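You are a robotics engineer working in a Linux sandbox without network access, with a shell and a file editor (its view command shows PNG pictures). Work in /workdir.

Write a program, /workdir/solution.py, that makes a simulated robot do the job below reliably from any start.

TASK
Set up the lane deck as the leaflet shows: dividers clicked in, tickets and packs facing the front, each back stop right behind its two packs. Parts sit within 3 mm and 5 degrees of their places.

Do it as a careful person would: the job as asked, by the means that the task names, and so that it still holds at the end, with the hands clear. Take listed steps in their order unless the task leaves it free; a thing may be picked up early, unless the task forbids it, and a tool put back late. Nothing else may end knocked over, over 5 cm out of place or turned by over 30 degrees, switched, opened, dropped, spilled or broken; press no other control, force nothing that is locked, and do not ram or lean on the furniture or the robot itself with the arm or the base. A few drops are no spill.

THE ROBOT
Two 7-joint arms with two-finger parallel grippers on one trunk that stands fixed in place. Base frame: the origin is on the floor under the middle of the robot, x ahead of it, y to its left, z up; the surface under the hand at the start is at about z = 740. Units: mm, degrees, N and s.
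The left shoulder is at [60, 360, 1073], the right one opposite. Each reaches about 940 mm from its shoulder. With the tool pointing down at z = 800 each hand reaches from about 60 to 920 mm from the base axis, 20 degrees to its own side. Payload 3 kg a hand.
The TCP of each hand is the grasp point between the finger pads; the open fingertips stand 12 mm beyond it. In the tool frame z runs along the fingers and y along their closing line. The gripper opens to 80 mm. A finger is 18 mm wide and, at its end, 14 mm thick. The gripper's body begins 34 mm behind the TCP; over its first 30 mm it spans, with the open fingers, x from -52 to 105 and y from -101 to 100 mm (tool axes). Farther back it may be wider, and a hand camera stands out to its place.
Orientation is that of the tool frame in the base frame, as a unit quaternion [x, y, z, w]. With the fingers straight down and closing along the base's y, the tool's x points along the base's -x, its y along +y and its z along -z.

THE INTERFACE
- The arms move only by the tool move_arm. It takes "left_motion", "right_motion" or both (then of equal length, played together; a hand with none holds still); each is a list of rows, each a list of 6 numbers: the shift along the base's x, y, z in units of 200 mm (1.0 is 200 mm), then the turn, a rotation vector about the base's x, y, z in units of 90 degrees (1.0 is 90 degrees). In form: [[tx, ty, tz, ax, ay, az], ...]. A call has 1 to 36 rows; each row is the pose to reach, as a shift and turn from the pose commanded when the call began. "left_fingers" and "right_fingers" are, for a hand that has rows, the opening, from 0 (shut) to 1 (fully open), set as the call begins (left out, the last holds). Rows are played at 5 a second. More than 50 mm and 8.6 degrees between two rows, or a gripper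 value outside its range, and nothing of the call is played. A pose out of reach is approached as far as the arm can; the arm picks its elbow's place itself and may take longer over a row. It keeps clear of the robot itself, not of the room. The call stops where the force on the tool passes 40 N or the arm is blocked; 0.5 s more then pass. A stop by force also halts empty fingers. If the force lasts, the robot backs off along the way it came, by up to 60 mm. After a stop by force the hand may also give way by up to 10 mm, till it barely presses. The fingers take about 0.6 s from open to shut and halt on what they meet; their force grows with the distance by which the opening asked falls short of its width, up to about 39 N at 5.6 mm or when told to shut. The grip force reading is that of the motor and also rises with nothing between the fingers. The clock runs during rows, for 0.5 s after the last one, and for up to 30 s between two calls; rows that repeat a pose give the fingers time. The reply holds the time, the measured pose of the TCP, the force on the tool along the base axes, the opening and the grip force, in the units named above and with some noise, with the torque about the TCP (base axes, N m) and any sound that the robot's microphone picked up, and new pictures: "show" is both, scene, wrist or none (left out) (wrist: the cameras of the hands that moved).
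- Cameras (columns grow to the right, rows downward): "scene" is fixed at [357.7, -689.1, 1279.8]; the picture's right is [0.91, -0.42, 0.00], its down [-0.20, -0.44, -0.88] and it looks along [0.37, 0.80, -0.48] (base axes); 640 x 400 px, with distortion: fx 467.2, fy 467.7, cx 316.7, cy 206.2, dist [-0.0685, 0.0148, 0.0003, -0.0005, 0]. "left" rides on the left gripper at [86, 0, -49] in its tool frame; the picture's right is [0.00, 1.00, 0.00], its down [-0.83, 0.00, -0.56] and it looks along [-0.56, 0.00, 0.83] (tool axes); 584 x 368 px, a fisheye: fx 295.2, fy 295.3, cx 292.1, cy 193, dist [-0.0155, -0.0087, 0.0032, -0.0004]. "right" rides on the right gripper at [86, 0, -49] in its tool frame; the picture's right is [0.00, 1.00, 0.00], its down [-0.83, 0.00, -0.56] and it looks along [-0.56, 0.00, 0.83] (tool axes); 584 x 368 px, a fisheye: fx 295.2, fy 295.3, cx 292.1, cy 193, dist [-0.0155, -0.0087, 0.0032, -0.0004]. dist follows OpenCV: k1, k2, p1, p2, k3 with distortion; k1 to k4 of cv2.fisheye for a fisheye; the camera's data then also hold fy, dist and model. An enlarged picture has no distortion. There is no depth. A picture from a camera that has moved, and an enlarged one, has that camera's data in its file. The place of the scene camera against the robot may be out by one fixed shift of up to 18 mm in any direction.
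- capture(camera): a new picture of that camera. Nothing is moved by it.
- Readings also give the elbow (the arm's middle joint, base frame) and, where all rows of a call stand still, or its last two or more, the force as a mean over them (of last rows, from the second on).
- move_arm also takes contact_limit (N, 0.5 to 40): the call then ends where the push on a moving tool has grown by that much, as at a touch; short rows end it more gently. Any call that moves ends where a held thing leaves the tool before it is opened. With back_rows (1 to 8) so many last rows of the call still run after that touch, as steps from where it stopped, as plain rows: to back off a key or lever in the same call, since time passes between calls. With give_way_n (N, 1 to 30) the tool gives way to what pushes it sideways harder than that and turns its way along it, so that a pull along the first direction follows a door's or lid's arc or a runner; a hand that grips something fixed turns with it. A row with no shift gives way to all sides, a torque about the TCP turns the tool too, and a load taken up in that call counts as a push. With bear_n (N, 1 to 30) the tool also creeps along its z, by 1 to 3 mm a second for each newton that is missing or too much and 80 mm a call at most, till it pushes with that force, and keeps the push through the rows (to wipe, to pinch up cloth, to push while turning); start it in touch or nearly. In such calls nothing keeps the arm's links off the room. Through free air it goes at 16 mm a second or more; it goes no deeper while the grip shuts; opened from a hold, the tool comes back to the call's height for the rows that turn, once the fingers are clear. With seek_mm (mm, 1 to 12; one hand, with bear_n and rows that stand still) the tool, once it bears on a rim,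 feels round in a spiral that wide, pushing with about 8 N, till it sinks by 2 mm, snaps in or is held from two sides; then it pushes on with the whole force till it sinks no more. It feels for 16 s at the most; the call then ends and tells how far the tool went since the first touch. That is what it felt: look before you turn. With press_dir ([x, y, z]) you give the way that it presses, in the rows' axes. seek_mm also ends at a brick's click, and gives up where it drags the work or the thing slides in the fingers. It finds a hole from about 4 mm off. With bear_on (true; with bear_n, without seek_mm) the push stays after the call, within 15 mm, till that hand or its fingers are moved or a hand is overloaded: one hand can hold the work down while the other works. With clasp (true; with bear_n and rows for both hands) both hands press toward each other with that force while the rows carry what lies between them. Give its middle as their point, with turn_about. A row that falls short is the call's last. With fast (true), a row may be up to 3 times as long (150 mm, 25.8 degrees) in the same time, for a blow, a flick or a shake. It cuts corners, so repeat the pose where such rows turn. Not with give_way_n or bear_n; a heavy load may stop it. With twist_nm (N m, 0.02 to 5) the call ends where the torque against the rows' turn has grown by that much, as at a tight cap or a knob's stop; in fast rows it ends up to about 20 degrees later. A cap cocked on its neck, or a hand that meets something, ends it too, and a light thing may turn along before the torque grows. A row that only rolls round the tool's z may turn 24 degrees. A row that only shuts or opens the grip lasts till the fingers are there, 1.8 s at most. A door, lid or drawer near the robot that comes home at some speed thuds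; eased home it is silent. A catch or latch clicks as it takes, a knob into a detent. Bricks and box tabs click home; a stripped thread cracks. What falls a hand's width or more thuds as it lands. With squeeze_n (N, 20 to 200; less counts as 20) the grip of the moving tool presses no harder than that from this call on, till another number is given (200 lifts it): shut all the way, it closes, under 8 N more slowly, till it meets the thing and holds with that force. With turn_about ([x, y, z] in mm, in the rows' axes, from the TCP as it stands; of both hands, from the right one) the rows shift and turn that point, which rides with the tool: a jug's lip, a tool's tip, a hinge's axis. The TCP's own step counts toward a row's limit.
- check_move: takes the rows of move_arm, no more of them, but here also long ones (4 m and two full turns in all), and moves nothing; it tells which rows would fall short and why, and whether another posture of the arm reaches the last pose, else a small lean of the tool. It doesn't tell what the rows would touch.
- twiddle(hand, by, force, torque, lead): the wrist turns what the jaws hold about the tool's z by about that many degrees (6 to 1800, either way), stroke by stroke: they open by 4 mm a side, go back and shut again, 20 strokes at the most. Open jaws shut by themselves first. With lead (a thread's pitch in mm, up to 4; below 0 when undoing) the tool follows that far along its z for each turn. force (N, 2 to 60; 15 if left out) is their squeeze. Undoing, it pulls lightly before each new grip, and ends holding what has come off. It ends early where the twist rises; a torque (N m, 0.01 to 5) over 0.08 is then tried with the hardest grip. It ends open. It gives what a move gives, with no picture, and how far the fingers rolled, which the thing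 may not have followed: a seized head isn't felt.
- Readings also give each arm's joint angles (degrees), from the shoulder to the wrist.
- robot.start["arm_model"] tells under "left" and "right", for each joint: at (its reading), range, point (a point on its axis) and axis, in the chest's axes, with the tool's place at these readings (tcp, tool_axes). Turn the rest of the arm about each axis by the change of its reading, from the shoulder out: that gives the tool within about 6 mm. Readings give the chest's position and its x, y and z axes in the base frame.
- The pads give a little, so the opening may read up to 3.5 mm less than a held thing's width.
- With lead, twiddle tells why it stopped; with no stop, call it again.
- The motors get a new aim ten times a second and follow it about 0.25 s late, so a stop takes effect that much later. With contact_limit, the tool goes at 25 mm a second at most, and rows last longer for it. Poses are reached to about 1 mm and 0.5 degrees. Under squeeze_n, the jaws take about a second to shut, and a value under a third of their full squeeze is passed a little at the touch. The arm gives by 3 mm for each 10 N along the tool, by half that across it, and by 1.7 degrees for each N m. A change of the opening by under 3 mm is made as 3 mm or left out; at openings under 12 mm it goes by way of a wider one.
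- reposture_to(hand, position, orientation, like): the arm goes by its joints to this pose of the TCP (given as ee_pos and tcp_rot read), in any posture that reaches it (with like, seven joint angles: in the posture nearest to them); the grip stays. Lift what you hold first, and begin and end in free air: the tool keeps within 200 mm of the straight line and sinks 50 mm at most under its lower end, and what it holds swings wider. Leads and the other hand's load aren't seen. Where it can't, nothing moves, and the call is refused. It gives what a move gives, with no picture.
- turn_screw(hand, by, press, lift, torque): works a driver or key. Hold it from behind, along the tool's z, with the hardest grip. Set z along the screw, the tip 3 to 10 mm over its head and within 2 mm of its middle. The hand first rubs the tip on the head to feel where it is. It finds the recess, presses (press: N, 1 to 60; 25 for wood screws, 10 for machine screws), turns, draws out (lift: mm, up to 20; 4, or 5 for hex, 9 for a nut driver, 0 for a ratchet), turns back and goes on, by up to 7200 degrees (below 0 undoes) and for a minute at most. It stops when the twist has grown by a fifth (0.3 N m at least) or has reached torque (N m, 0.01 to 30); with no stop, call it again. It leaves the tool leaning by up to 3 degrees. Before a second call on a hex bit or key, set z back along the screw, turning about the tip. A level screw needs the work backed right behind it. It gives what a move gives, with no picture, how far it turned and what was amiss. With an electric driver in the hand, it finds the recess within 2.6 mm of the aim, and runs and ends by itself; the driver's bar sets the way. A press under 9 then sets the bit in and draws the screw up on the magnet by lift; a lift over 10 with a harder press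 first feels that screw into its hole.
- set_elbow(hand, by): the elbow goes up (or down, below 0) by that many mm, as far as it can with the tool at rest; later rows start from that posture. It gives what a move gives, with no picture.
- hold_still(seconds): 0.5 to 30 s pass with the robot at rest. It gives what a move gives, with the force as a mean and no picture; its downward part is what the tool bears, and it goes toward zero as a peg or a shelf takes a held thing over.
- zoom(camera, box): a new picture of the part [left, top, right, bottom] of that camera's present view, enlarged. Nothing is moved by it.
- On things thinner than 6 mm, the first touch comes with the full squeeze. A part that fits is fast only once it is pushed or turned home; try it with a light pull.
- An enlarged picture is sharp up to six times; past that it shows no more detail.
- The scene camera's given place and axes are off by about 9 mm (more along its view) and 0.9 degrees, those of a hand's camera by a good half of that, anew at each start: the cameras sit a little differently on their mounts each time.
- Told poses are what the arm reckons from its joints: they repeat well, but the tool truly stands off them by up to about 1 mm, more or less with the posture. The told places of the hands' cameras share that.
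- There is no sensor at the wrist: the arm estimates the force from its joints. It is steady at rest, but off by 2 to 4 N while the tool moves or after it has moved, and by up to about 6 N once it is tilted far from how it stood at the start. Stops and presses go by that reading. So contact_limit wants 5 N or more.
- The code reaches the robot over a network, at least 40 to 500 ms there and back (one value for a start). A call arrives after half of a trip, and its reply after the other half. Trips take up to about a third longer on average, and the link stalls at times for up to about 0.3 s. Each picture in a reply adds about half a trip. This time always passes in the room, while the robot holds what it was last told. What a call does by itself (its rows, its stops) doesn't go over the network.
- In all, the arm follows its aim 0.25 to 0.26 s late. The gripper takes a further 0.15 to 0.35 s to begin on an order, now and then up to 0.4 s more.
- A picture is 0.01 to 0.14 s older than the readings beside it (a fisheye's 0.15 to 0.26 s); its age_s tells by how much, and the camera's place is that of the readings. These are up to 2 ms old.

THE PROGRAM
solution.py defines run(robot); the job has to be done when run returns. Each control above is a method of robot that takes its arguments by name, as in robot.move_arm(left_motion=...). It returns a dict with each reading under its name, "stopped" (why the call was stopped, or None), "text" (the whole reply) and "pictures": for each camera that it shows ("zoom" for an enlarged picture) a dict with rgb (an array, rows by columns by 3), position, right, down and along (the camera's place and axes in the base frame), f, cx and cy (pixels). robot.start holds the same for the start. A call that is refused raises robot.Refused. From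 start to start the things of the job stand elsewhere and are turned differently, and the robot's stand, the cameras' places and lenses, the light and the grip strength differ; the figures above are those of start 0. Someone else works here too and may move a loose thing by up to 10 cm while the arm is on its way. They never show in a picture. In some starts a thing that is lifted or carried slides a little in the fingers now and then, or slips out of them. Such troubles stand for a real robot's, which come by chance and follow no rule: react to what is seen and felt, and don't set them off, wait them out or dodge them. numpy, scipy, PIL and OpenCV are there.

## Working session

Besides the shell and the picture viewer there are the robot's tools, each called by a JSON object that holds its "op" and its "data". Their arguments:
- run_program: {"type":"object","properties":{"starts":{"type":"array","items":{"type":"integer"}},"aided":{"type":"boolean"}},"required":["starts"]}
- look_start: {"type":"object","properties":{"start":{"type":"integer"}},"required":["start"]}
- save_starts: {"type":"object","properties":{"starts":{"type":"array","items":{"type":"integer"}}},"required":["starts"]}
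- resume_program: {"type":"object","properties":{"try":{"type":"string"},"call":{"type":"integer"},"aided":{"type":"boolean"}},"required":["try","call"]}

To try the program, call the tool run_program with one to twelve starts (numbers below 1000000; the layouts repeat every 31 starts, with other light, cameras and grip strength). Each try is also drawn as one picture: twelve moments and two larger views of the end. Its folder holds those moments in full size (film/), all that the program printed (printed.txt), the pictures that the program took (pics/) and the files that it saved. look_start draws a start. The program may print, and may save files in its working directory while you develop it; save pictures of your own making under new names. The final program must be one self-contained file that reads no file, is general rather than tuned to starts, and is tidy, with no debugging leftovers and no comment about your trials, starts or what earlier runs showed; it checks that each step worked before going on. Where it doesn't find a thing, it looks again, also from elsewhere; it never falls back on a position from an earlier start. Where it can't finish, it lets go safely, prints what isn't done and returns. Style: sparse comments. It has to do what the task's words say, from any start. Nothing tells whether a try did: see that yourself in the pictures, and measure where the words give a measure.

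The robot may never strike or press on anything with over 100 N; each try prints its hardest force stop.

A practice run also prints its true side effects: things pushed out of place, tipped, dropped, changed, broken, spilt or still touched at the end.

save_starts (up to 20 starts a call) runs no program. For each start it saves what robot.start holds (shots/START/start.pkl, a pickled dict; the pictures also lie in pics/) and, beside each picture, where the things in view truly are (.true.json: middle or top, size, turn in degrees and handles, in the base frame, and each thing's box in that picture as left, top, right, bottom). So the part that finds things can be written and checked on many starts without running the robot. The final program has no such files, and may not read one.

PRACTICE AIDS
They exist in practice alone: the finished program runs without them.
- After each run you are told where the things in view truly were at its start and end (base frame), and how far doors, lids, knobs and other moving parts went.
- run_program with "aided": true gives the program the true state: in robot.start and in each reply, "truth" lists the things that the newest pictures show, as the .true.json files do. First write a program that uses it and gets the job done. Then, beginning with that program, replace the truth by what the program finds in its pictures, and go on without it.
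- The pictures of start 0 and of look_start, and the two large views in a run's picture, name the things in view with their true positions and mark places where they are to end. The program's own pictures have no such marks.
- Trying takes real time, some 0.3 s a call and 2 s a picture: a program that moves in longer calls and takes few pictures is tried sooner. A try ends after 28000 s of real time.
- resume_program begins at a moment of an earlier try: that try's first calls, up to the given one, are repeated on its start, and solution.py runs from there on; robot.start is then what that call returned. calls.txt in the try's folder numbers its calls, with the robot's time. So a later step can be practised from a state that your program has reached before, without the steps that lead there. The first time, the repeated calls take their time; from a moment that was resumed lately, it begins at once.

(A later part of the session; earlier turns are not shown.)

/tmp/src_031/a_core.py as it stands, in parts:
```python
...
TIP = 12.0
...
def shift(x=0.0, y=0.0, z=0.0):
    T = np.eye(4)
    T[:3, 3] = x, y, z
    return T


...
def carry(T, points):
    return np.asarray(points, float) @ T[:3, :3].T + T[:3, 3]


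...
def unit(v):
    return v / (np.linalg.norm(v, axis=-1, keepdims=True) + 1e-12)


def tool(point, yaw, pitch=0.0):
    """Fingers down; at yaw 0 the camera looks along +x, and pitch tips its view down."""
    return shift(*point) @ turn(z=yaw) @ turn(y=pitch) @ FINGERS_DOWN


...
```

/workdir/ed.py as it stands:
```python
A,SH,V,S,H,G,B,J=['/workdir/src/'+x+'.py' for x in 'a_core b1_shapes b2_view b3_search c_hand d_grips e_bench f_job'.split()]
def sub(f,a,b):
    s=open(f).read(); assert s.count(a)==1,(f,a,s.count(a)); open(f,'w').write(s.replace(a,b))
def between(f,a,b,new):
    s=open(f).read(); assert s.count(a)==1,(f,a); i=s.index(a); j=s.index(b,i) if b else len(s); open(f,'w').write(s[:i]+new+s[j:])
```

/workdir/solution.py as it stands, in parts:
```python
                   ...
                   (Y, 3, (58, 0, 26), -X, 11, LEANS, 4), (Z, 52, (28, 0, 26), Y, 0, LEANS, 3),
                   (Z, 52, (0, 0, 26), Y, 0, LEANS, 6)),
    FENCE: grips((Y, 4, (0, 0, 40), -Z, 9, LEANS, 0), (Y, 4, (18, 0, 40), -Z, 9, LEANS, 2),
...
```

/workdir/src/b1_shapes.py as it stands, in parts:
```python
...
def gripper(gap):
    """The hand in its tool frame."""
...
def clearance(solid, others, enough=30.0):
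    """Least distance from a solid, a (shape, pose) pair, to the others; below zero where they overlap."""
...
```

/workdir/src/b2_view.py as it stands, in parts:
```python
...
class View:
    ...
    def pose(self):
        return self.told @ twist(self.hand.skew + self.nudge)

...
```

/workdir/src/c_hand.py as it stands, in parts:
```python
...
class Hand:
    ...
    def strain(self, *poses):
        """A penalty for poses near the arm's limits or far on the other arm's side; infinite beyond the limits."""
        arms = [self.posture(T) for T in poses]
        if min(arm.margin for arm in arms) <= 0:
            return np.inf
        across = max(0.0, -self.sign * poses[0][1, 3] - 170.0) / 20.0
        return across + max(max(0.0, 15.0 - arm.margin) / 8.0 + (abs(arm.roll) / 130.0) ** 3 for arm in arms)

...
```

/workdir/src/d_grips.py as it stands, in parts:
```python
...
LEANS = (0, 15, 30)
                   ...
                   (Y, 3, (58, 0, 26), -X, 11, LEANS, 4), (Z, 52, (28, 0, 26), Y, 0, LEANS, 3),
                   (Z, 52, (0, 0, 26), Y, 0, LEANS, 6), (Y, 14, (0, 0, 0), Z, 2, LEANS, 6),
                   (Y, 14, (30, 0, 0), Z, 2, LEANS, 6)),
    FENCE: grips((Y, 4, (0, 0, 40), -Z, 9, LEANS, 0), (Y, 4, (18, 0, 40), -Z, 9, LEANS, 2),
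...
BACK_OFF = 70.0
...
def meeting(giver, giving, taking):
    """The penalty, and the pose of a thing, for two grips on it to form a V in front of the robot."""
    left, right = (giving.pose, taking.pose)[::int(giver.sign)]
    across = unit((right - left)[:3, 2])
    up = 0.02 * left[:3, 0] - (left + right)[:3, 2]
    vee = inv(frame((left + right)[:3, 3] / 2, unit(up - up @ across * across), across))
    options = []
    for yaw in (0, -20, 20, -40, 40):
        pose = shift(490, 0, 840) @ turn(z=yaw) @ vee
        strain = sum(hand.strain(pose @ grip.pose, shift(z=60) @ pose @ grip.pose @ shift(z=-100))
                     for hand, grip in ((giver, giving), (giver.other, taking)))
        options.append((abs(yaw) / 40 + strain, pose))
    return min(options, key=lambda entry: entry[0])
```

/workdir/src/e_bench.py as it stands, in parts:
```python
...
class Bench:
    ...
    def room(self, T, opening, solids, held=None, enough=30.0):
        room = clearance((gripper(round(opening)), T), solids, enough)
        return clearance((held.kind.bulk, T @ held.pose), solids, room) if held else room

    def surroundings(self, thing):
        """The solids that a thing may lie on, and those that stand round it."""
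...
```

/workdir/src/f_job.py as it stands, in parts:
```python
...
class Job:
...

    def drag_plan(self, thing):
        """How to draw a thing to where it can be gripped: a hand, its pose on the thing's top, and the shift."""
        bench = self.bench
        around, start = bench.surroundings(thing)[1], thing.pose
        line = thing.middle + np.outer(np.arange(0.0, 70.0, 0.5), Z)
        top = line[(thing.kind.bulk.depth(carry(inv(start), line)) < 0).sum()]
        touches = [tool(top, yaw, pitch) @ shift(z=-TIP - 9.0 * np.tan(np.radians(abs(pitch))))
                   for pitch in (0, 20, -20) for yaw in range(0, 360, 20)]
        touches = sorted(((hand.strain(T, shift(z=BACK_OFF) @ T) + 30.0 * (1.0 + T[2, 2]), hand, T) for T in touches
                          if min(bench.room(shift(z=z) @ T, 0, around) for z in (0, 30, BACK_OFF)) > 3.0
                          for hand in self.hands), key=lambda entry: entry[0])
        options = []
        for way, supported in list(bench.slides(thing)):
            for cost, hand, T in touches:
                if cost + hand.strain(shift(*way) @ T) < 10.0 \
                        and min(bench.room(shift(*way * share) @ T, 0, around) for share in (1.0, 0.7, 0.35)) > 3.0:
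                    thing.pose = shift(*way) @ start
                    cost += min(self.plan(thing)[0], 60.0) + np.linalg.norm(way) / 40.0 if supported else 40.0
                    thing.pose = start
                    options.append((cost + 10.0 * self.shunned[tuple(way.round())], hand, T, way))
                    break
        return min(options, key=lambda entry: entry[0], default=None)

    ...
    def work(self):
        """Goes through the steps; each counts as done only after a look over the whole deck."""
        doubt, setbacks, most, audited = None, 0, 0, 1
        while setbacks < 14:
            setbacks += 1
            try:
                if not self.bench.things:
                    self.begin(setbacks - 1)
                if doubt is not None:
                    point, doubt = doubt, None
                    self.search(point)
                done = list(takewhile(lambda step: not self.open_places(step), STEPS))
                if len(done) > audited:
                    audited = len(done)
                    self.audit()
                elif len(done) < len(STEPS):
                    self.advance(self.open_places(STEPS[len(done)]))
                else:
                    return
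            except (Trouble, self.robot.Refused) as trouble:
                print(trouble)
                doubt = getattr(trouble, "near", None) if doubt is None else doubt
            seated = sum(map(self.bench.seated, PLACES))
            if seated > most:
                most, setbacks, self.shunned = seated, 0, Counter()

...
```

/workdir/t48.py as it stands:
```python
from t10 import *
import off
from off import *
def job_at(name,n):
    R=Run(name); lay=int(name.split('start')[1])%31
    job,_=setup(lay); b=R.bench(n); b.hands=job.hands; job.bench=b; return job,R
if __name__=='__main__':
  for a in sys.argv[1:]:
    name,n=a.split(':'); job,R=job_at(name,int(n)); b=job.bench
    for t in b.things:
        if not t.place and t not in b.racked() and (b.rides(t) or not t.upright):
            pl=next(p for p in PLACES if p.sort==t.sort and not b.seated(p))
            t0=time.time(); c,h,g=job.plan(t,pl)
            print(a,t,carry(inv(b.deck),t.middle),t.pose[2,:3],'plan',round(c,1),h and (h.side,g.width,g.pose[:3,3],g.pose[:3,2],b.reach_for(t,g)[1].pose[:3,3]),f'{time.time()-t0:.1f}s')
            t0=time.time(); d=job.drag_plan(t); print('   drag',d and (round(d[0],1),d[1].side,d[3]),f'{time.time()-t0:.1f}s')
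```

```bash
cd /workdir && cat > e1.py <<'E'
from ed import *
sub(G,'''(Z, 52, (0, 0, 26), Y, 0, LEANS, 6), (Y, 14, (0, 0, 0), Z, 2, LEANS, 6),
                   (Y, 14, (30, 0, 0), Z, 2, LEANS, 6)),''','''(Z, 52, (0, 0, 26), Y, 0, LEANS, 6)),''')
between(J,'''    def drag_plan(self, thing):''','''        options = []
        for way, supported''','''    def touches(self, thing):
        """Tool poses that set the shut fingertips on a thing, on its middle if there is room: penalty, hand, pose."""
        around, found = self.bench.surroundings(thing)[1], []
        for x, z in ((0, 0), (0, 14), (0, -14), (18, 0), (-18, 0)):
            point = carry(thing.pose, thing.kind.shape.middle + [x, 0, z])
            for pitch, yaw in product((0, 20, -20), range(0, 360, 20)) if len(found) < 8 else ():
                T = shift(*point) @ tool((0, 0, 0), yaw, pitch) @ shift(z=-TIP)
                while clearance((gripper(0), T), [thing.solid], 1.0) < -0.75:
                    T = shift(z=1.5) @ T
                if min(self.bench.room(shift(z=z) @ T, 0, around) for z in (0, 30, BACK_OFF)) > 3.0:
                    found += [(hand.strain(T, shift(z=BACK_OFF) @ T) + abs(pitch) / 11 + np.hypot(x, z) / 7, hand, T)
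                              for hand in self.hands]
        return sorted(found, key=lambda entry: entry[0])

    def drag_plan(self, thing):
        """How to draw a thing to where it can be gripped: a hand, its pose on the thing's top, and the shift."""
        bench, touches = self.bench, self.touches(thing)
        around, start = bench.surroundings(thing)[1], thing.pose
''')
E
python3 e1.py; python3 t48.py 031_start175:147 031_start179:177 031_start179:183 031_start185:103  031_start180:30
```

```text
031_start175:147 back stop [ 5.01 76.77 36.22] [0.19 0.53 0.83] plan 3.4 ('right', 3, array([ 0. ,  0. , 81.5]), array([ 0.,  0., -1.]), array([ 0. ,  0. , 88.5])) 0.7s
   drag (np.float64(2.0), 'right', array([30.  , -0.04,  0.  ])) 3.8s
031_start179:177 green pack [-15.06  83.29  23.21] [0.61 0.79 0.01] plan inf None 0.6s
   drag (np.float64(9.0), 'right', array([40.  ,  0.05,  0.  ])) 4.4s
031_start179:183 green pack [-9.72 74.85 11.5 ] [-0.  1.  0.] plan inf None 0.9s
   drag (np.float64(7.4), 'right', array([40.  ,  0.11,  0.  ])) 7.6s
031_start185:103 green pack [  8.19 -89.74  11.5 ] [ 0.  1. -0.] plan inf None 0.8s
   drag (np.float64(6.4), 'right', array([50. , -0.2,  0. ])) 4.5s
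031_start180:30 divider [  3.65 -56.76  -6.15] [-0.   -0.99 -0.12] plan inf None 0.3s
   drag (np.float64(7.4), 'right', array([49.9 , 86.66,  0.  ])) 16.3s
031_start180:30 divider [  -2.36 -145.93   -7.1 ] [ 0.    0.67 -0.75] plan inf None 0.0s
   drag (np.float64(60.6), 'right', array([25.  ,  0.03,  0.  ])) 1.1s
```

```bash
cd /workdir && cat > e1.py <<'E'
from ed import *
sub(J,'''        around, start = bench.surroundings(thing)[1], thing.pose
''','''        around, start = bench.surroundings(thing)[1], thing.pose
        downhill = start[:3, 1] * start[2, 1]
''')
sub(J,'''                    options.append((cost + 10.0 * self.shunned[tuple(way.round())], hand, T, way))
''','''                    cost += 10.0 * self.shunned[tuple(way.round())] - 30.0 * unit(way) @ downhill
                    options.append((cost, hand, T, way))
''')
sub(J,"while setbacks < 14:","while setbacks < 22:")
E
python3 e1.py; python3 t48.py 031_start180:30 | tail -1; awk 'length>120{print FILENAME": "FNR}' src/*.py; (python3 dry.py 1 2 > /tmp/o1.txt 2>&1 & python3 dry.py 7 23 > /tmp/o2.txt 2>&1; wait); cat /tmp/o1.txt /tmp/o2.txt
```

```text
   drag (np.float64(45.7), 'right', array([  0.03, -25.  ,   0.  ])) 1.1s
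1 seated 16 RRRRRRRRRRRRR sim 735 calls 266 cpu 53 []
2 seated 16 RHRSRRRRRRRRRSRRRR sim 820 calls 297 cpu 88 []
7 seated 16 RSRRRRRRRRRRRRSRRR sim 812 calls 293 cpu 53 []
23 seated 16 RRSRRRRRRRRRRSRRR sim 799 calls 287 cpu 66 []
```

{"op": "save_starts", "data": {"starts": [200,201,202,203,204,205,206,207,208,209,210,211,212,213,214,215,216,217,218,219]}}

```text
shots/200: start.pkl, pics/000_scene.true.json, pics/000_right.true.json, pics/000_left.true.json
shots/201: start.pkl, pics/000_scene.true.json, pics/000_right.true.json, pics/000_left.true.json
shots/202: start.pkl, pics/000_scene.true.json, pics/000_right.true.json, pics/000_left.true.json
shots/203: start.pkl, pics/000_scene.true.json, pics/000_right.true.json, pics/000_left.true.json
shots/204: start.pkl, pics/000_scene.true.json, pics/000_right.true.json, pics/000_left.true.json
shots/205: start.pkl, pics/000_scene.true.json, pics/000_right.true.json, pics/000_left.true.json
shots/206: start.pkl, pics/000_scene.true.json, pics/000_right.true.json, pics/000_left.true.json
shots/207: start.pkl, pics/000_scene.true.json, pics/000_right.true.json, pics/000_left.true.json
shots/208: start.pkl, pics/000_scene.true.json, pics/000_right.true.json, pics/000_left.true.json
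shots/209: start.pkl, pics/000_scene.true.json, pics/000_right.true.json, pics/000_left.true.json
shots/210: start.pkl, pics/000_scene.true.json, pics/000_right.true.json, pics/000_left.true.json
shots/211: start.pkl, pics/000_scene.true.json, pics/000_right.true.json, pics/000_left.true.json
shots/212: start.pkl, pics/000_scene.true.json, pics/000_right.true.json, pics/000_left.true.json
shots/213: start.pkl, pics/000_scene.true.json, pics/000_right.true.json, pics/000_left.true.json
shots/214: start.pkl, pics/000_scene.true.json, pics/000_right.true.json, pics/000_left.true.json
shots/215: start.pkl, pics/000_scene.true.json, pics/000_right.true.json, pics/000_left.true.json
shots/216: start.pkl, pics/000_scene.true.json, pics/000_right.true.json, pics/000_left.true.json
shots/217: start.pkl, pics/000_scene.true.json, pics/000_right.true.json, pics/000_left.true.json
shots/218: start.pkl, pics/000_scene.true.json, pics/000_right.true.json, pics/000_left.true.json
shots/219: start.pkl, pics/000_scene.true.json, pics/000_right.true.json, pics/000_left.true.json
```

```bash
cd /workdir && ls && wc -l src/*.py && cat mk.sh exp_drop.py && ls shots | tr '\n' ' '
```

```text
__pycache__
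b1.py
base.py
cache_011_33.pkl
cache_011_34.pkl
cache_011_37.pkl
cache_011_47.pkl
cache_011_51.pkl
cache_011_54.pkl
cache_011_56.pkl
cache_011_57.pkl
d1.txt
d2.txt
deckfit.pkl
dev_rec.py
dry.py
dv.py
e1.py
ed.py
exp.py
exp_drop.py
fins.pkl
fitdeck.py
hull.py
hulls.pkl
mk.sh
mkres.py
mont.py
off.py
pics
rec0.pkl
rec1.pkl
runs
shots
solution.py
src
start0
stats.py
t1.py
t10.py
t11.py
t12.py
t13.py
t14.py
t15.py
t16.py
t17.py
t18.py
t19.py
t2.py
t20.py
t21.py
t22.py
t23.py
t24.py
t25.pkl
t25.py
t26.py
t27.py
t28.py
t29.py
t3.py
t30.py
t31.py
t32.py
t33.py
t34.py
t35.py
t36.py
t37.py
t38.py
t39.py
t4.py
t40.py
t41.py
t42.py
t43.py
t44.py
t45.py
t46.py
t47.py
t48.py
t49.py
t5.py
t6.py
t7.py
t8.py
t9.py
v
   121 src/a_core.py
   188 src/b1_shapes.py
   350 src/b2_view.py
   190 src/b3_search.py
   192 src/c_hand.py
    86 src/d_grips.py
   273 src/e_bench.py
   748 src/f_job.py
  2148 total
#!/bin/bash
cd /workdir; cat src/*.py dev_rec.py ${1:-exp.py} > solution.py; python3 -m py_compile solution.py
import random as _rnd, zlib as _zl
_DROP=dict(rng=None,left=None,done=Counter())
DROP_P={'divider':0.15,'price fence':0.25,'pack':0.2,'back stop':0.3}
_pick0=Job.pick
def _dpick(self,thing,place):
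    if _DROP['rng'] is None: _DROP['rng']=_rnd.Random(_zl.crc32(self.robot.start['pictures']['left']['rgb'].tobytes())+DROP_SEED)
    rng=_DROP['rng']; _DROP['left']=None
    hand=_pick0(self,thing,place)
    if not _DROP['done'][place] and rng.random()<DROP_P[place.kind.name]:
        _DROP['done'][place]+=1
        _DROP['left']=rng.uniform(0.0,1.15)*np.linalg.norm((self.landing(place).middle-hand.load.middle)[:2])
        _DROP['goal']=self.landing(place).middle
    return hand
Job.pick=_dpick
_play1=Hand.play
def _dplay(self,poses,opening=None,**o):
    if _DROP['left'] is not None and self.held and 'insert' in STACK:
        far=[np.linalg.norm((carry(T@self.held.pose,self.held.kind.shape.middle)-_DROP['goal'])[:2]) for T in poses]
        k=next((i for i,d in enumerate(far) if d<max(_DROP['left'],12)),None)
        if k is not None:
            _DROP['left']=None
            if k>0: _play1(self,poses[:k],opening,**o)
            _p('DROP',_fmt(self.load))
            held,self.held=self.held,None
            _play1(self,poses[k:k+3],opening=self.width+14,squeeze_n=200)
            _play1(self,[self.pose]*4,opening=0); self.held=held
            return _play1(self,[self.pose])
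    return _play1(self,poses,opening,**o)
Hand.play=_dplay
DROP_SEED=0
0 1 10 11 12 13 14 15 16 17 18 19 2 20 200 201 202 203 204 205 206 207 208 209 21 210 211 212 213 214 215 216 217 218 219 22 23 24 25 26 27 28 29 3 30 4 5 6 7 8 9 
```

```bash
cd /workdir && cat src/a_core.py src/b1_shapes.py
```

```text
"""Sets up the lane deck: dividers, price fences, two rows of packs, back stops."""
from collections import Counter
from functools import lru_cache, partial
from itertools import product, takewhile

import cv2
import numpy as np
from scipy.ndimage import gaussian_filter1d
from scipy.spatial import ConvexHull
from scipy.spatial.transform import Rotation

# Poses are 4x4 matrices in the base frame; mm, degrees, N.
X, Y, Z = np.eye(3)
FINGERS_DOWN = np.diag([-1.0, 1.0, -1.0, 1.0])
TIP = 12.0
TABLE_Z = 740.0


class Trouble(Exception):
    """A step did not work; near: where things may now lie otherwise than thought."""

    def __init__(self, text, near=None):
        super().__init__(text)
        self.near = near


def shift(x=0.0, y=0.0, z=0.0):
    T = np.eye(4)
    T[:3, 3] = x, y, z
    return T


def turn(x=0.0, y=0.0, z=0.0):
    T = np.eye(4)
    T[:3, :3] = cv2.Rodrigues(np.radians([x, y, z]))[0]
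    return T


def frame(point, z, y):
    T = shift(*point)
    T[:3, :3] = np.c_[np.cross(y, z), y, z]
    return T


def twist(v):
    return shift(*v[:3]) @ turn(*v[3:6])


def inv(T):
    U = np.eye(4)
    U[:3, :3] = T[:3, :3].T
    U[:3, 3] = -T[:3, :3].T @ T[:3, 3]
    return U


def carry(T, points):
    return np.asarray(points, float) @ T[:3, :3].T + T[:3, 3]


def rotvec(T):
    return Rotation.from_matrix(T[:3, :3]).as_rotvec(degrees=True)


def apart(A, B):
    return np.linalg.norm(A[:3, 3] - B[:3, 3]), np.linalg.norm(rotvec(inv(A) @ B))


def heading(v):
    return np.degrees(np.arctan2(v[1], v[0]))


def wrap(angle, middle=0.0):
    return (angle - middle + 180.0) % 360.0 - 180.0 + middle


def unit(v):
    return v / (np.linalg.norm(v, axis=-1, keepdims=True) + 1e-12)


def tool(point, yaw, pitch=0.0):
    """Fingers down; at yaw 0 the camera looks along +x, and pitch tips its view down."""
    return shift(*point) @ turn(z=yaw) @ turn(y=pitch) @ FINGERS_DOWN


def at_height(T, z):
    return shift(z=z - T[2, 3]) @ T


def solve(residuals, x, rounds=2):
    """Gauss-Newton; residuals(x) gives (measurements, priors), the former weighted robustly."""
    for _ in range(rounds):
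        n = len(residuals(x)[0])
        r = np.concatenate(residuals(x))
        J = np.array([np.concatenate(residuals(x + 1e-3 * e)) - r for e in np.eye(len(x))]).T / 1e-3
        step, w = np.zeros(len(x)), np.ones(len(r))
        for softness in (8.0, 4.0, 2.0, 2.0):
            w[:n] = 1.0 / (1.0 + ((r + J @ step)[:n] / softness) ** 2)
            step = np.linalg.solve(J.T @ (J * w[:, None]) + 1e-9 * np.eye(len(x)), -J.T @ (w * r))
        x = x + step
    return x


def told_pose(picture):
    T = shift(*picture["position"])
    u, _, vt = np.linalg.svd(np.array([picture["right"], picture["down"], picture["along"]], float).T)
    T[:3, :3] = u @ vt
    return T


def lens(picture, local):
    """Pixels of points given in the camera's own axes."""
    x, y, z = local[..., 0], local[..., 1], local[..., 2]
    if picture.get("model") == "fisheye":
        r = np.hypot(x, y) + 1e-9
        t = np.minimum(np.arctan2(r, z), 1.5)
        k = picture["dist"]
        s = t * (1 + t * t * (k[0] + t * t * (k[1] + t * t * (k[2] + t * t * k[3])))) / r
    else:
        s = 1.0 / np.maximum(z, 1.0)
    return np.stack([picture["cx"] + picture["f"] * x * s,
                     picture["cy"] + picture.get("fy", picture["f"]) * y * s], -1)


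# ---------------------------------------------------------------- shapes

def box(x, y, z):
    return np.array([[a, b, c] for a in x for b in y for c in z], float)


def plate(half, thick, low, high, radii):
    """An upright plate along x whose two top corners are rounded."""
    profile = [(-half, low), (half, low)]
    for side, r in zip((-1, 1), radii):
        profile += [(side * (half - r + r * np.cos(a)), high - r + r * np.sin(a))
                    for a in np.linspace(0, np.pi / 2, 5)]
    return np.array([[x, y, z] for x, z in profile for y in (-thick / 2, thick / 2)])


def mirrored(points):
    return np.unique([[a * x, b * y, z] for x, y, z in points for a in (-1, 1) for b in (-1, 1)], axis=0)


class Shape:
    """A union of convex pieces, with its edges cut into short lengths.

    rims: lines that stand in for the edges of the last piece, a thin sheet in the xz plane.
    """

    def __init__(self, *pieces, step=4.0, rims=()):
        self.pieces, self.planes = pieces, []
        edges = []

        def add(a, b, one, other):
            n = max(1, int(round(np.linalg.norm(b - a) / step)))
            edges.extend([*(a + (m + 0.5) * (b - a) / n), *(b - a) / n, *one, *other, number] for m in range(n))

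        for number, points in enumerate(pieces):
            hull = ConvexHull(points)
            self.planes.append(np.unique(hull.equations.round(5), axis=0))
            for i, k in np.ndindex(hull.neighbors.shape) if points is not pieces[-1] or not rims else ():
                one, other = hull.equations[[i, hull.neighbors[i, k]], :3]
                if hull.neighbors[i, k] > i and one @ other < 0.9999:
                    add(*points[np.delete(hull.simplices[i], k)], one, other)
        for rim in rims:
            for a, b in zip(rim, rim[1:]):
                out = 1e-4 * np.cross(Y, b - a)
                add(a, b, out + Y, out - Y)
        edges = np.array(edges)
        self.point, self.run, self.one, self.other = (edges[:, k:k + 3] for k in (0, 3, 6, 9))
        self.piece = edges[:, 12].astype(int)
        self.corners = np.vstack(pieces)
        self.middle = (self.corners.min(0) + self.corners.max(0)) / 2
        self.radius = np.linalg.norm(self.corners - self.middle, axis=1).max()
        centres = np.array([points.mean(0) for points in pieces])[self.piece]
        self.skin = np.vstack([self.point, self.corners, (self.point + centres)[::4] / 2])

    def depth(self, points):
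        """Distance of points from the shape (a lower bound); below zero inside."""
        return np.min([(points @ p[:, :3].T + p[:, 3]).max(1) for p in self.planes], axis=0)

    def crossed(self, eye, points, reach=1.0, grown=0.0, skip=None):
        """Whether the sight lines from the eye to reach times as far as the points meet the shape."""
        hit = np.zeros(len(points), bool)
        for number, planes in enumerate(self.planes):
            height = planes[:, :3] @ eye + planes[:, 3] - grown
            if height.max() <= 0:
                continue
            rate = (points - eye) @ planes[:, :3].T
            t = -height / np.where(np.abs(rate) < 1e-9, 1e-9, rate)
            enter = np.where(rate < 0, t, 0.0).max(1)
            leave = np.where(rate >= 0, t, reach).min(1)
            hit |= (enter < np.minimum(leave, reach)) & (True if skip is None else skip != number)
        return hit


class Kind:
    """A sort of thing. Its frame: x along it, z up from its foot; its front looks along -y.

    rests: rolls about x at which it stays on a table. prints: white patches as (y, x, x, z, z).
    bridge: half the widest gap in its colour. bulk: the room that it takes up, if not its shape.
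    """

    def __init__(self, name, shape, rests=(0,), rough=0.15, prints=(), bridge=0.0, bulk=None):
        self.name, self.shape, self.bulk = name, shape, bulk or shape
        self.rests, self.rough, self.prints, self.bridge = rests, rough, prints, bridge
        self.half, _, self.height = self.bulk.corners.max(0)
        inner = shape.point - shape.middle
        inner = np.vstack([inner - np.clip(inner, -2.0, 2.0), 0.5 * inner])
        probes = [np.zeros(3)]
        while len(probes) < 28:
            probes.append(inner[np.linalg.norm(inner[:, None] - probes, axis=2).min(1).argmax()])
        self.probes = np.array(probes)


def pouch(*seals):
    """A pack with the wavy rims of its two seals, each given by its span of z and its x and y from the foot up."""
    rims = []
    for span, x, y in seals:
        rim, inward = np.c_[x, y, np.linspace(*span, len(x))], 5.0 * np.sign(x[0]) * X
        rim = np.vstack([rim[0] * [1, 0.6, 1] - inward, rim, rim[-1] * [1, 0.6, 1] - inward])
        rims.append(rim if x[0] > 0 else rim[::-1])
    return Shape(*PACK.shape.pieces, step=3.3, rims=rims)


DIVIDER = Kind("divider", Shape(box((-58.7, 58.7), (-7, 7), (0, 9.5)), plate(58.7, 3, 9.5, 51, (10, 20))), (0, 97, -97))
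FENCE = Kind("price fence", Shape(box((-36, 36), (-2, 2), (0, 40))), (90,), prints=[(-2, -22, 22, 19, 34)], bridge=9.0)
STOP = Kind("back stop", Shape(plate(23, 3, 11, 84, (14, 14)), box((-15, 15), (-1.5, 1.5), (0, 11))), (90,))
PACK = Kind("pack", Shape(mirrored([(17.5, 4.5, 0), (17, 11.5, 8), (16, 11.3, 43.5), (16, 4.5, 54.5),
                                    (23.5, 8, 12), (23.5, 8, 45.5), (28, 1.5, 4.5), (27, 1.5, 47)]),
                          box((-33.5, 33.5), (-0.8, 0.8), (0, 56))), (0, 90), rough=0.9,
            prints=[(-11.5, -20, 20, 27, 47), (-11.5, 8, 20, 10, 20), (11.5, -20, -2, 9, 23)], bridge=11.0,
            bulk=Shape(box((-36, 36), (-13, 13), (0, 56))))
POUCHES = {
    "green": pouch(((-0.3, 55.6), (-35.7, -32.8, -34.1, -34.6, -32.5, -34.2, -37), (1.3, 0.8, -2, -1.4, 1.4, 0.7, -2)),
                   ((-0.2, 53.9), (33.2, 34.7, 33, 32.3, 33.5, 34.5, 33.3), (2.4, 1.6, -1.4, -0.3, 1.8, 2.2, -0.7))),
    "orange": pouch(((-0.5, 54.2), (-34.7, -32.8, -34.3, -33.6, -31.6, -34.3, -36.2), (1.7, 3, 2.4, 4.6, 8.2, 7.2, 0)),
                    ((-1, 55.8), (33.2, 34, 34.3, 31.2, 33.2, 34.9, 33.5), (5.3, 7.4, 2.2, -1, 2.6, 5, 3.3))),
    "violet": pouch(((-0.5, 55), (-33.6, -33.9, -34.5, -32.5, -32.5, -35.3, -34.3), (3, -0.5, -1.6, 1.6, 3.5, 1.2, 1)),
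                    ((-0.4, 54), (35.9, 35, 32, 33, 34.7, 32.9, 34.3), (1.2, -1.6, -2.1, 0.5, 0.6, -2.3, -1.3)))}
RACK = Kind("rack", Shape(box((-94.5, 94.5), (-56, 56), (0, 16)), step=6.0), rough=0.4, bridge=28.0)
RACK_SLOTS = [(x, y, 6.0) for x in (-46.0, 64.0) for y in (-40.0, 0.0, 40.0)]
LEAFLET = Kind("leaflet", Shape(np.array([[x, y, z] for x in (-212, 212) for y, z in ((0, 0), (143, 264), (143, 0))]),
                                step=12.0), rough=0.8)
TABLE = (Shape(box((200, 1100), (-800, 1200), (700, TABLE_Z)), step=400.0), np.eye(4))

# The deck's frame: x to the back, y to the left, z up from the floor of its lanes.
DECK_HEIGHT = 28.0
DECK = Shape(box((-61, 66), (-136, 136), (-DECK_HEIGHT, -0.5)), box((-75, -61), (-136, 136), (-DECK_HEIGHT, 3.5)),
             step=8.0)
GROOVES = (-120.0, -40.0, 40.0, 120.0)
LANES = {"green": 80.0, "orange": 0.0, "violet": -80.0}
FENCE_X, PACK_X, STOP_X = -68.0, (-46.0, -18.0), 0.0


def hole_rims():
    """Rims of the deck's holes: point, run, and direction away from the hole."""
    holes = [(0.0, y, -0.4, 59.8, 7.5) for y in GROOVES]
    for y in LANES.values():
        holes += [(STOP_X, y, -0.4, 2.25, 15.55), (STOP_X + 28, y, -0.4, 2.25, 15.55), (FENCE_X, y, 3.6, 2.75, 36.7)]
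    rims = []
    for x, y, z, *halves in holes:
        for axis in (0, 1):
            out, run = np.eye(3)[axis], np.eye(3)[1 - axis]
            span = max(halves[1 - axis] - 1.5, 1.0)
            n = int(np.ceil(span / 5.0))
            for side in ((1,) if halves[axis] > 50 else (-1, 1)):
                for k in range(n):
                    point = [x, y, z] + side * halves[axis] * out + ((2 * k + 1) / n - 1) * span * run
                    rims.append([*point, *(2 * span / n * run), *(side * out)])
    return np.array(rims)


RIMS = hole_rims()
LEAFLET_EDGE = np.array([[x, 0, 0, 10, 0, 0, 0, 1, 0] for x in range(-205, 206, 10)], float)


@lru_cache(maxsize=None)
def gripper(gap):
    """The hand in its tool frame."""
    pieces = [box((-20, 20), (-101, 101), (-105, -34)), box((-50, 50), (-50, 50), (-230, -95)),
              box((82, 118), (-17, 17), (-76, -33)), box((20, 82), (-8, 8), (-110, -55)),
              box((-54, -20), (-17, 17), (-95, -42))]
    for side in (-1, 1):
        inner = side * gap / 2
        pad = box((-9, 9), (inner, inner + side * 14.5), (-7, TIP))
        shank = np.vstack([box((-9, 9), (inner + side * 6, inner + side * 14.5), (-7,)),
                           box((-11, 11), (inner + side * 14, inner + side * 27), (-24, -34))])
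        pieces += [pad, shank]
    return Shape(*pieces, step=6.0)


def clearance(solid, others, enough=30.0):
    """Least distance from a solid, a (shape, pose) pair, to the others; below zero where they overlap."""
    shape, back = solid[0], inv(solid[1])
    for other, pose in others:
        T = back @ pose
        if shape.depth(carry(T, other.middle[None]))[0] - other.radius < enough:
            enough = min(enough, shape.depth(carry(T, other.skin)).min(), other.depth(carry(inv(T), shape.skin)).min())
    return enough


def hidden(eye, points, solids, grown=1.0):
    hit = np.zeros(len(points), bool)
    for shape, pose in solids:
        back = inv(pose)
        start, ends = carry(back, eye), carry(back, points)
        if np.linalg.norm(np.cross(unit(ends - start), shape.middle - start), axis=1).min(initial=1e9) < shape.radius:
            hit |= shape.crossed(start, ends, 0.995, grown)
    return hit
```

```bash
cd /workdir && cat src/b2_view.py
```

```text
# ---------------------------------------------------------------- seeing

# Hue from, hue to, least and most saturation.
TINTS = {"blue": (208, 247, 0.33, 1.0), "violet": (249, 300, 0.25, 1.0), "green": (80, 160, 0.24, 1.0),
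         "orange": (8, 31, 0.36, 1.0), "wood": (27.5, 44, 0.25, 0.66)}


def smoothed(picture):
    return cv2.GaussianBlur(picture["rgb"].astype(np.float32), (0, 0), 0.7)


def white_balance(picture):
    """The gains that turn the table, which fills most of the picture, grey."""
    rgb = smoothed(picture).reshape(-1, 3)
    rgb = rgb[(rgb.max(1) > 25) & (rgb.max(1) < 250)]
    return 1.0 / np.median(rgb / rgb.mean(1, keepdims=True), axis=0)


class Thing:
    """odds: what speaks for each of its flips, against the way round that it is taken to be."""

    def __init__(self, kind, colour, pose, odds=(0.0, 0.0, 0.0, 0.0)):
        self.kind, self.colour, self.pose, self.odds = kind, colour, pose, odds
        self.place, self.clicked, self.checked = None, False, False

    @property
    def sort(self):
        return self.kind, self.colour

    @property
    def sure(self):
        return not self.kind.prints or max(self.odds[1:]) < -0.25

    @property
    def tint(self):
        return "deep orange" if self.kind is FENCE and self.colour == "orange" else self.colour

    @property
    def solid(self):
        return POUCHES[self.colour] if self.kind is PACK else self.kind.shape, self.pose

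    @property
    def bulk(self):
        return self.kind.bulk, self.pose

    @property
    def middle(self):
        return carry(self.pose, self.kind.shape.middle)

    @property
    def upright(self):
        return self.pose[2, 2] > 0.9

    def corners(self, margin=0.0):
        points = carry(self.pose, self.kind.shape.corners)
        return (points[:, None] + box(*[(-margin, margin)] * 3)).reshape(-1, 3)

    def moved(self, pose):
        return Thing(self.kind, self.colour, pose, self.odds)

    def flips(self):
        """The thing, and the three half turns of it that fill the same room."""
        middle = shift(*self.kind.shape.middle)
        return [self.moved(self.pose @ middle @ turn(*axis) @ inv(middle))
                for axis in ((0, 0, 0), (0, 0, 180), (180, 0, 0), (0, 180, 0))]

    def ways(self):
        """The half turns that count as the same."""
        return self.flips()[:2] if self.kind is STOP else [self]

    def stood(self):
        """The same, set straight on its foot if it leans only a little."""
        if self.pose[2, 2] < 0.99:
            return self
        return self.moved(shift(*self.pose[:3, 3]) @ turn(z=heading(self.pose[:, 0])))

    def clamped(self):
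        """Of a thing given in the tool frame: the same, squarely between the pads."""
        side = self.pose[:3, np.abs(self.pose[1, :3]).argmax()]
        thing = self.moved(turn(*np.degrees(np.cross(side, np.sign(side[1]) * Y))) @ self.pose)
        return self.moved(shift(y=-thing.middle[1]) @ thing.pose)

    def lowered(self, floor):
        return self.moved(shift(z=floor - self.corners()[:, 2].min()) @ self.pose)

    def __str__(self):
        return f"{self.colour} {self.kind.name}" if self.colour in LANES else self.kind.name


class View:
    """A picture from a hand's camera; hands lists the grippers' solids at that moment."""

    def __init__(self, picture, hand, hands=()):
        self.picture, self.hand, self.hands = picture, hand, list(hands)
        self.told = told_pose(picture)
        self.nudge = np.zeros(6)
        self.size = np.array(picture["rgb"].shape[1::-1])
        self.rgb = smoothed(picture) * hand.gains
        self.masks = {}

    @property
    def pose(self):
        return self.told @ twist(self.hand.skew + self.nudge)

    def project(self, points):
        return lens(self.picture, carry(inv(self.pose), points))

    def shows(self, points, border=3.0):
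        uv = self.project(points)
        inside = ((uv > border) & (uv < self.size - 1 - border)).all(-1)
        ahead = unit(carry(inv(self.pose), points))[..., 2]
        return inside & (ahead > (0.56 if self.picture.get("model") == "fisheye" else 0.2))

    def sample(self, image, points):
        uv = self.project(points).astype(np.float32)
        flat = uv.reshape(len(uv), -1, 2)
        values = cv2.remap(image, flat[..., 0], flat[..., 1], cv2.INTER_LINEAR, borderMode=cv2.BORDER_REPLICATE)
        return values.reshape(uv.shape[:-1] + image.shape[2:])

    def scale(self, points):
        """Pixels for each mm at these points."""
        local = carry(inv(self.pose), points)
        far = np.linalg.norm(local, axis=-1) if self.picture.get("model") == "fisheye" else local[..., 2]
        return self.picture["f"] / np.maximum(far, 10.0)

    def hidden(self, points, solids, grown=1.0):
        return hidden(self.pose[:3, 3], points, [*solids, *self.hands], grown)

    def mask(self, tint):
        if tint not in self.masks:
            h, s, v = cv2.split(cv2.cvtColor(self.rgb / 255, cv2.COLOR_RGB2HSV))
            if tint == "white":
                floor = cv2.medianBlur(cv2.resize(np.uint8(np.clip(v, 0, 1) * 255), None, fx=0.25, fy=0.25), 45)
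                found = (s < 0.2) & (v * 255 > 1.13 * cv2.resize(floor, tuple(self.size)))
            elif tint == "pale":
                found = s < 0.25
            elif tint == "deep orange":
                found = (self.mask("orange") > 0) & (h < 22.5 + 9.0 * s)
            else:
                low, high, pale, deep = TINTS[tint]
                found = (h > low) & (h < high) & (s > pale) & (s <= deep) & (s * v > 0.045)
            self.masks[tint] = found.astype(np.float32)
        return self.masks[tint]

    def paint(self, solid):
        image = np.zeros(self.size[::-1], np.uint8)
        shape, pose = solid
        for number, piece in enumerate(shape.pieces):
            points = carry(pose, np.vstack([piece, shape.point[shape.piece == number]]))
            if carry(inv(self.pose), points)[:, 2].min() > 10.0:
                uv = np.clip(self.project(points), -2e3, 2e3)
                cv2.fillConvexPoly(image, cv2.convexHull(np.int32(uv * 8)), 1, shift=3)
        return image > 0

    def edges(self, points, runs, outs, reach, tint):
        """Seeks the picture's edges beside model edges.

        Gives for each the normal of the plane through the camera and the edge found (camera axes),
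        whether one was found, and whether the tint covers both sides, which hides it.
        """
        across = unit(np.cross(runs, points - self.pose[:3, 3]))
        across *= np.where((across * outs).sum(1) < 0, -1.0, 1.0)[:, None]
        scale = self.scale(points)
        pitch = np.maximum(reach / 16.0, 0.35 / scale)
        steps = np.arange(-24, 25)[None, :] * pitch[:, None]
        grid = (points[:, None, None] + steps[:, :, None, None] * across[:, None, None]
                + np.linspace(-0.4, 0.4, 5)[None, None, :, None] * runs[:, None, None])
        blur = max(1.0, 0.8 / np.median(pitch * scale))
        slope = gaussian_filter1d(self.sample(self.rgb, grid).mean(2), blur, axis=1, order=1)
        strength = slope.mean(2) if tint == "hole" else np.sqrt((slope ** 2).mean(2))
        score, merged = strength * blur / 1.5, np.zeros(len(points), bool)
        if tint not in (None, "hole"):
            share = self.sample(self.mask(tint), grid).mean(2)
            fall = -gaussian_filter1d(share, 2 * blur, axis=1, order=1) * 5 * blur
            score = 2.5 * score * np.clip(fall, 0, 1) * (fall > 0.3)
            merged = share[:, 16:40].mean(1) > 0.9
        limit = np.maximum(reach, 2.5 / scale)[:, None]
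        score = np.where(np.abs(steps) <= limit, score * (1 - 0.4 * (steps / limit) ** 2), 0.0)
        rows = np.arange(len(points))
        best = score[:, 3:-3].argmax(1) + 3
        found = score[rows, best] > 1.0
        best += strength[rows[:, None], best[:, None] + np.arange(-2, 3)].argmax(1) - 2
        a, b, c = (strength[rows, best + k] for k in (-1, 0, 1))
        found &= (b >= a) & (b >= c)
        offset = steps[rows, best] + pitch * np.clip(0.5 * (a - c) / (a - 2 * b + c - 1e-9), -1, 1)
        back = inv(self.pose)
        normal = unit(np.cross(runs @ back[:3, :3].T, carry(back, points + offset[:, None] * across)))
        return normal, found, merged


def outline(view, thing, solids, creases=False):
    """The model edges of a thing that should show in a view."""
    shape, pose = thing.solid
    eye = carry(inv(pose), view.pose[:3, 3])
    sight = unit(eye - shape.point)
    one, other = (sight * shape.one).sum(1), (sight * shape.other).sum(1)
    keep = (one > 0) != (other > 0)
    if creases:
        keep |= (one > 0.15) & (other > 0.15) & ((shape.one * shape.other).sum(1) < 0.5)
    keep &= np.linalg.norm(np.cross(unit(shape.run), sight), axis=1) > 0.25
    x, y, z = shape.point.T
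    for side, left, right, low, high in thing.kind.prints if thing.kind is PACK else ():
        keep &= ~((y / side > 0.5) & (x > left - 6) & (x < right + 6) & (z > low - 2) & (z < high + 2))
    index = np.nonzero(keep)[0]
    index = index[~shape.crossed(eye, shape.point[index], 2.0, 0.05, shape.piece[index])]
    points = carry(pose, shape.point[index])
    return index[view.shows(points) & ~view.hidden(points, solids)]


def measure(thing, views, solids, reach, tint):
    """For each view: model points, planes that they should lie in, spread, and edges in view."""
    shape, turned = thing.solid[0], thing.pose[:3, :3].T
    rough = np.where(shape.piece == 1, min(thing.kind.rough, 0.4), thing.kind.rough)
    marks = []
    for view in views:
        index = outline(view, thing, solids, creases=tint is None)
        if len(index):
            points = carry(thing.pose, shape.point[index])
            outs = (shape.one[index] + shape.other[index]) @ turned
            normal, found, merged = view.edges(points, shape.run[index] @ turned, outs, reach, tint)
            spread = np.hypot(rough[index], 0.4 / view.scale(points))
            marks.append((inv(view.pose), shape.point[index][found], normal[found], spread[found],
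                          (found | ~merged).sum()))
    return marks


def misfit(marks, pose):
    return np.concatenate([np.zeros(0)] + [(carry(back @ pose, points) * normal).sum(1) / spread
                                           for back, points, normal, spread, _ in marks])


def fit(thing, views, freedom, reaches, solids=(), pivot=None):
    """Fits a thing's outline to the views; gives it, and the share of its outline that matches.

    freedom: spread of shifts and turns along the axes of pivot (by default, the base's at its middle).
    A plate that stands in a slot may always lean.
    """
    tint = None if thing.kind is STOP else thing.tint
    if pivot is None and thing.kind in (FENCE, STOP) and thing.upright:
        pivot, freedom = thing.stood().pose @ shift(z=5.0), np.maximum(freedom, (0, 0, 0, 3.0, 0, 0))
    pivot = shift(*thing.middle) if pivot is None else pivot
    local, freedom = inv(pivot) @ thing.pose, np.array(freedom, float)
    x, marks = np.zeros(6), []
    for reach in reaches:
        marks = measure(thing, views, solids, reach, tint)
        if sum(len(mark[1]) for mark in marks) < 6:
            return thing, 0.0
        loose = max(1.0, reach / (8 * np.median(np.concatenate([mark[3] for mark in marks]))))
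        x = solve(lambda v: (misfit(marks, pivot @ twist(v) @ local) / loose, 2 * v / freedom), x, 1)
        thing = thing.moved(pivot @ twist(x) @ local)
    matched = np.exp(-0.5 * (misfit(marks, thing.pose) / 3.0) ** 2).sum()
    return thing, matched / max(sum(mark[4] for mark in marks), 15)


def spot(views, pose, marks, span, yaws, solids=(), rises=(0.0,)):
    """Slides and turns a pattern of dark-to-light edges over its plane; gives the best pose and its match."""
    cell, best = 2.0, (0.0, pose)
    n = (np.array(span) / cell).astype(int)
    sides = [np.rint((marks[:, :2] + side * 2.0 * marks[:, 6:8]) / cell).astype(int) for side in (-1, 1)]
    edge = np.abs(sides).max((0, 1))
    xs, ys = (np.arange(-m, m + 1) * cell for m in n + edge)
    lights = [np.log(view.rgb.mean(2) + 8) for view in views]
    free = [~view.hidden(carry(pose, marks[:, :3]), solids) if solids else np.ones(len(marks), bool) for view in views]
    for yaw, rise in product(yaws, rises):
        plane, score = pose @ shift(z=rise) @ turn(z=yaw), np.zeros(2 * n + 1, np.float32)
        for z in np.unique(marks[:, 2]):
            cells = carry(plane, np.stack(np.meshgrid(xs, ys, [z], indexing="ij"), -1)[:, :, 0])
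            for view, light, usable in zip(views, lights, free):
                plan = np.where(view.shows(cells), view.sample(light, cells), np.nan)
                for k in np.nonzero(usable & (marks[:, 2] == z))[0]:
                    dark, bright = (plan[i:i + len(score), j:j + score.shape[1]]
                                    for i, j in (side[k] + edge for side in sides))
                    score += np.fmin(np.fmax(bright - dark, 0.0), 0.25)
        match = score.max() / (0.25 * max(np.sum(free), 10))
        if match > best[0]:
            best = (match, plane @ shift(*(np.unravel_index(score.argmax(), score.shape) - n) * cell))
    return best[1], best[0]


def rim_marks(view, deck, reach, solids, anchors=()):
    """Deck points found in a view, the planes that they should lie in, their spread, and the edges in view.

    Besides the holes' rims these are the outlines of anchors, the places where dividers sit fast.
    """
    fast = [place.moved(deck @ place.pose) for place in anchors]
    marks, count = [(np.zeros((0, 3)), np.zeros((0, 3)), np.zeros(0))], 0
    for place, thing in zip(anchors, fast):
        screens = [*solids, (DECK, deck), *(other.solid for other in fast if other is not thing)]
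        for _, points, normal, spread, shown in measure(thing, [view], screens, reach, thing.tint):
            marks.append((carry(place.pose, points[::3]), normal[::3], 1.5 * spread[::3]))
            count += (shown + 2) // 3
    points = carry(deck, RIMS[:, :3])
    rims = RIMS[view.shows(points) & ~view.hidden(points, [*solids, *(thing.solid for thing in fast)], 2.0)]
    if len(rims):
        points, turned = carry(deck, rims[:, :3]), deck[:3, :3].T
        normal, found, _ = view.edges(points, rims[:, 3:6] @ turned, rims[:, 6:9] @ turned, reach, "hole")
        marks.append((rims[found, :3], normal[found], np.hypot(0.15, 0.3 / view.scale(points[found]))))
    return *map(np.concatenate, zip(*marks)), count + len(rims)


def rim_misfit(camera, deck, marks):
    return (carry(inv(camera) @ deck, marks[0]) * marks[1]).sum(1) / marks[2]


SKEW = np.array([8.0, 8.0, 16.0, 1.0, 1.0, 1.0])
WOBBLE = np.array([0.3, 0.3, 0.3, 0.05, 0.05, 0.05])


def register(views, deck, reaches, solids=(), anchors=(), loose=(3.0, 3.0, 0.01, 1.0), wobble=WOBBLE, hands=()):
    """Fits the deck's pose, each view's own small error and, for the given hands, the camera's mounting.

    Gives the deck's pose and the share of the rims in view that match.
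    """
    first = 4 + 6 * len(hands)
    spread = np.r_[loose, np.tile(SKEW, len(hands)), np.tile(wobble, len(views))]
    x = np.r_[np.zeros(4), np.ravel([hand.skew for hand in hands]), np.ravel([view.nudge for view in views])]

    def apply(v):
        for hand, skew in zip(hands, v[4:first].reshape(-1, 6)):
            hand.skew = skew
        for view, nudge in zip(views, v[first:].reshape(-1, 6)):
            view.nudge = nudge
        return deck @ shift(*v[:3]) @ turn(z=v[3])

    def errors(v):
        pose = apply(v)
        return np.concatenate([rim_misfit(view.pose, pose, mark) for view, mark in zip(views, marks)])

    for reach in reaches:
        pose = apply(x)
        marks = [rim_marks(view, pose, reach, solids, anchors) for view in views]
        x = solve(lambda v: (errors(v) / max(1.0, reach / 1.2), 2 * v / spread), x, 2)
    return apply(x), (np.abs(errors(x)) < 3.5).sum() / max(sum(mark[3] for mark in marks), 20)


def calibrate(views, deck):
    """Finds the deck's pose together with the mounting errors of the cameras that took the views."""
    good = []
    for view in views:
        seen = spot([view], deck, RIMS, (60, 60), np.arange(-4.5, 5, 1.5), rises=range(-28, 29, 7))[0]
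        error = inv(view.pose) @ deck @ inv(seen) @ view.pose
        view.nudge = np.r_[error[:3, 3], rotvec(error)]
        if register([view], deck, (4, 2.5, 1.5, 1.2), loose=[0.01] * 4, wobble=3 * SKEW)[1] > 0.75:
            good.append(view)
    hands = list({view.hand for view in views})
    if any(sum(view.hand is hand for view in good) < 3 for hand in hands):
        raise Trouble("the deck's holes do not show in the pictures")
    return register(good, deck, (1.2, 1.2), loose=(30.0, 30.0, 0.7, 10.0), hands=hands)[0]
```

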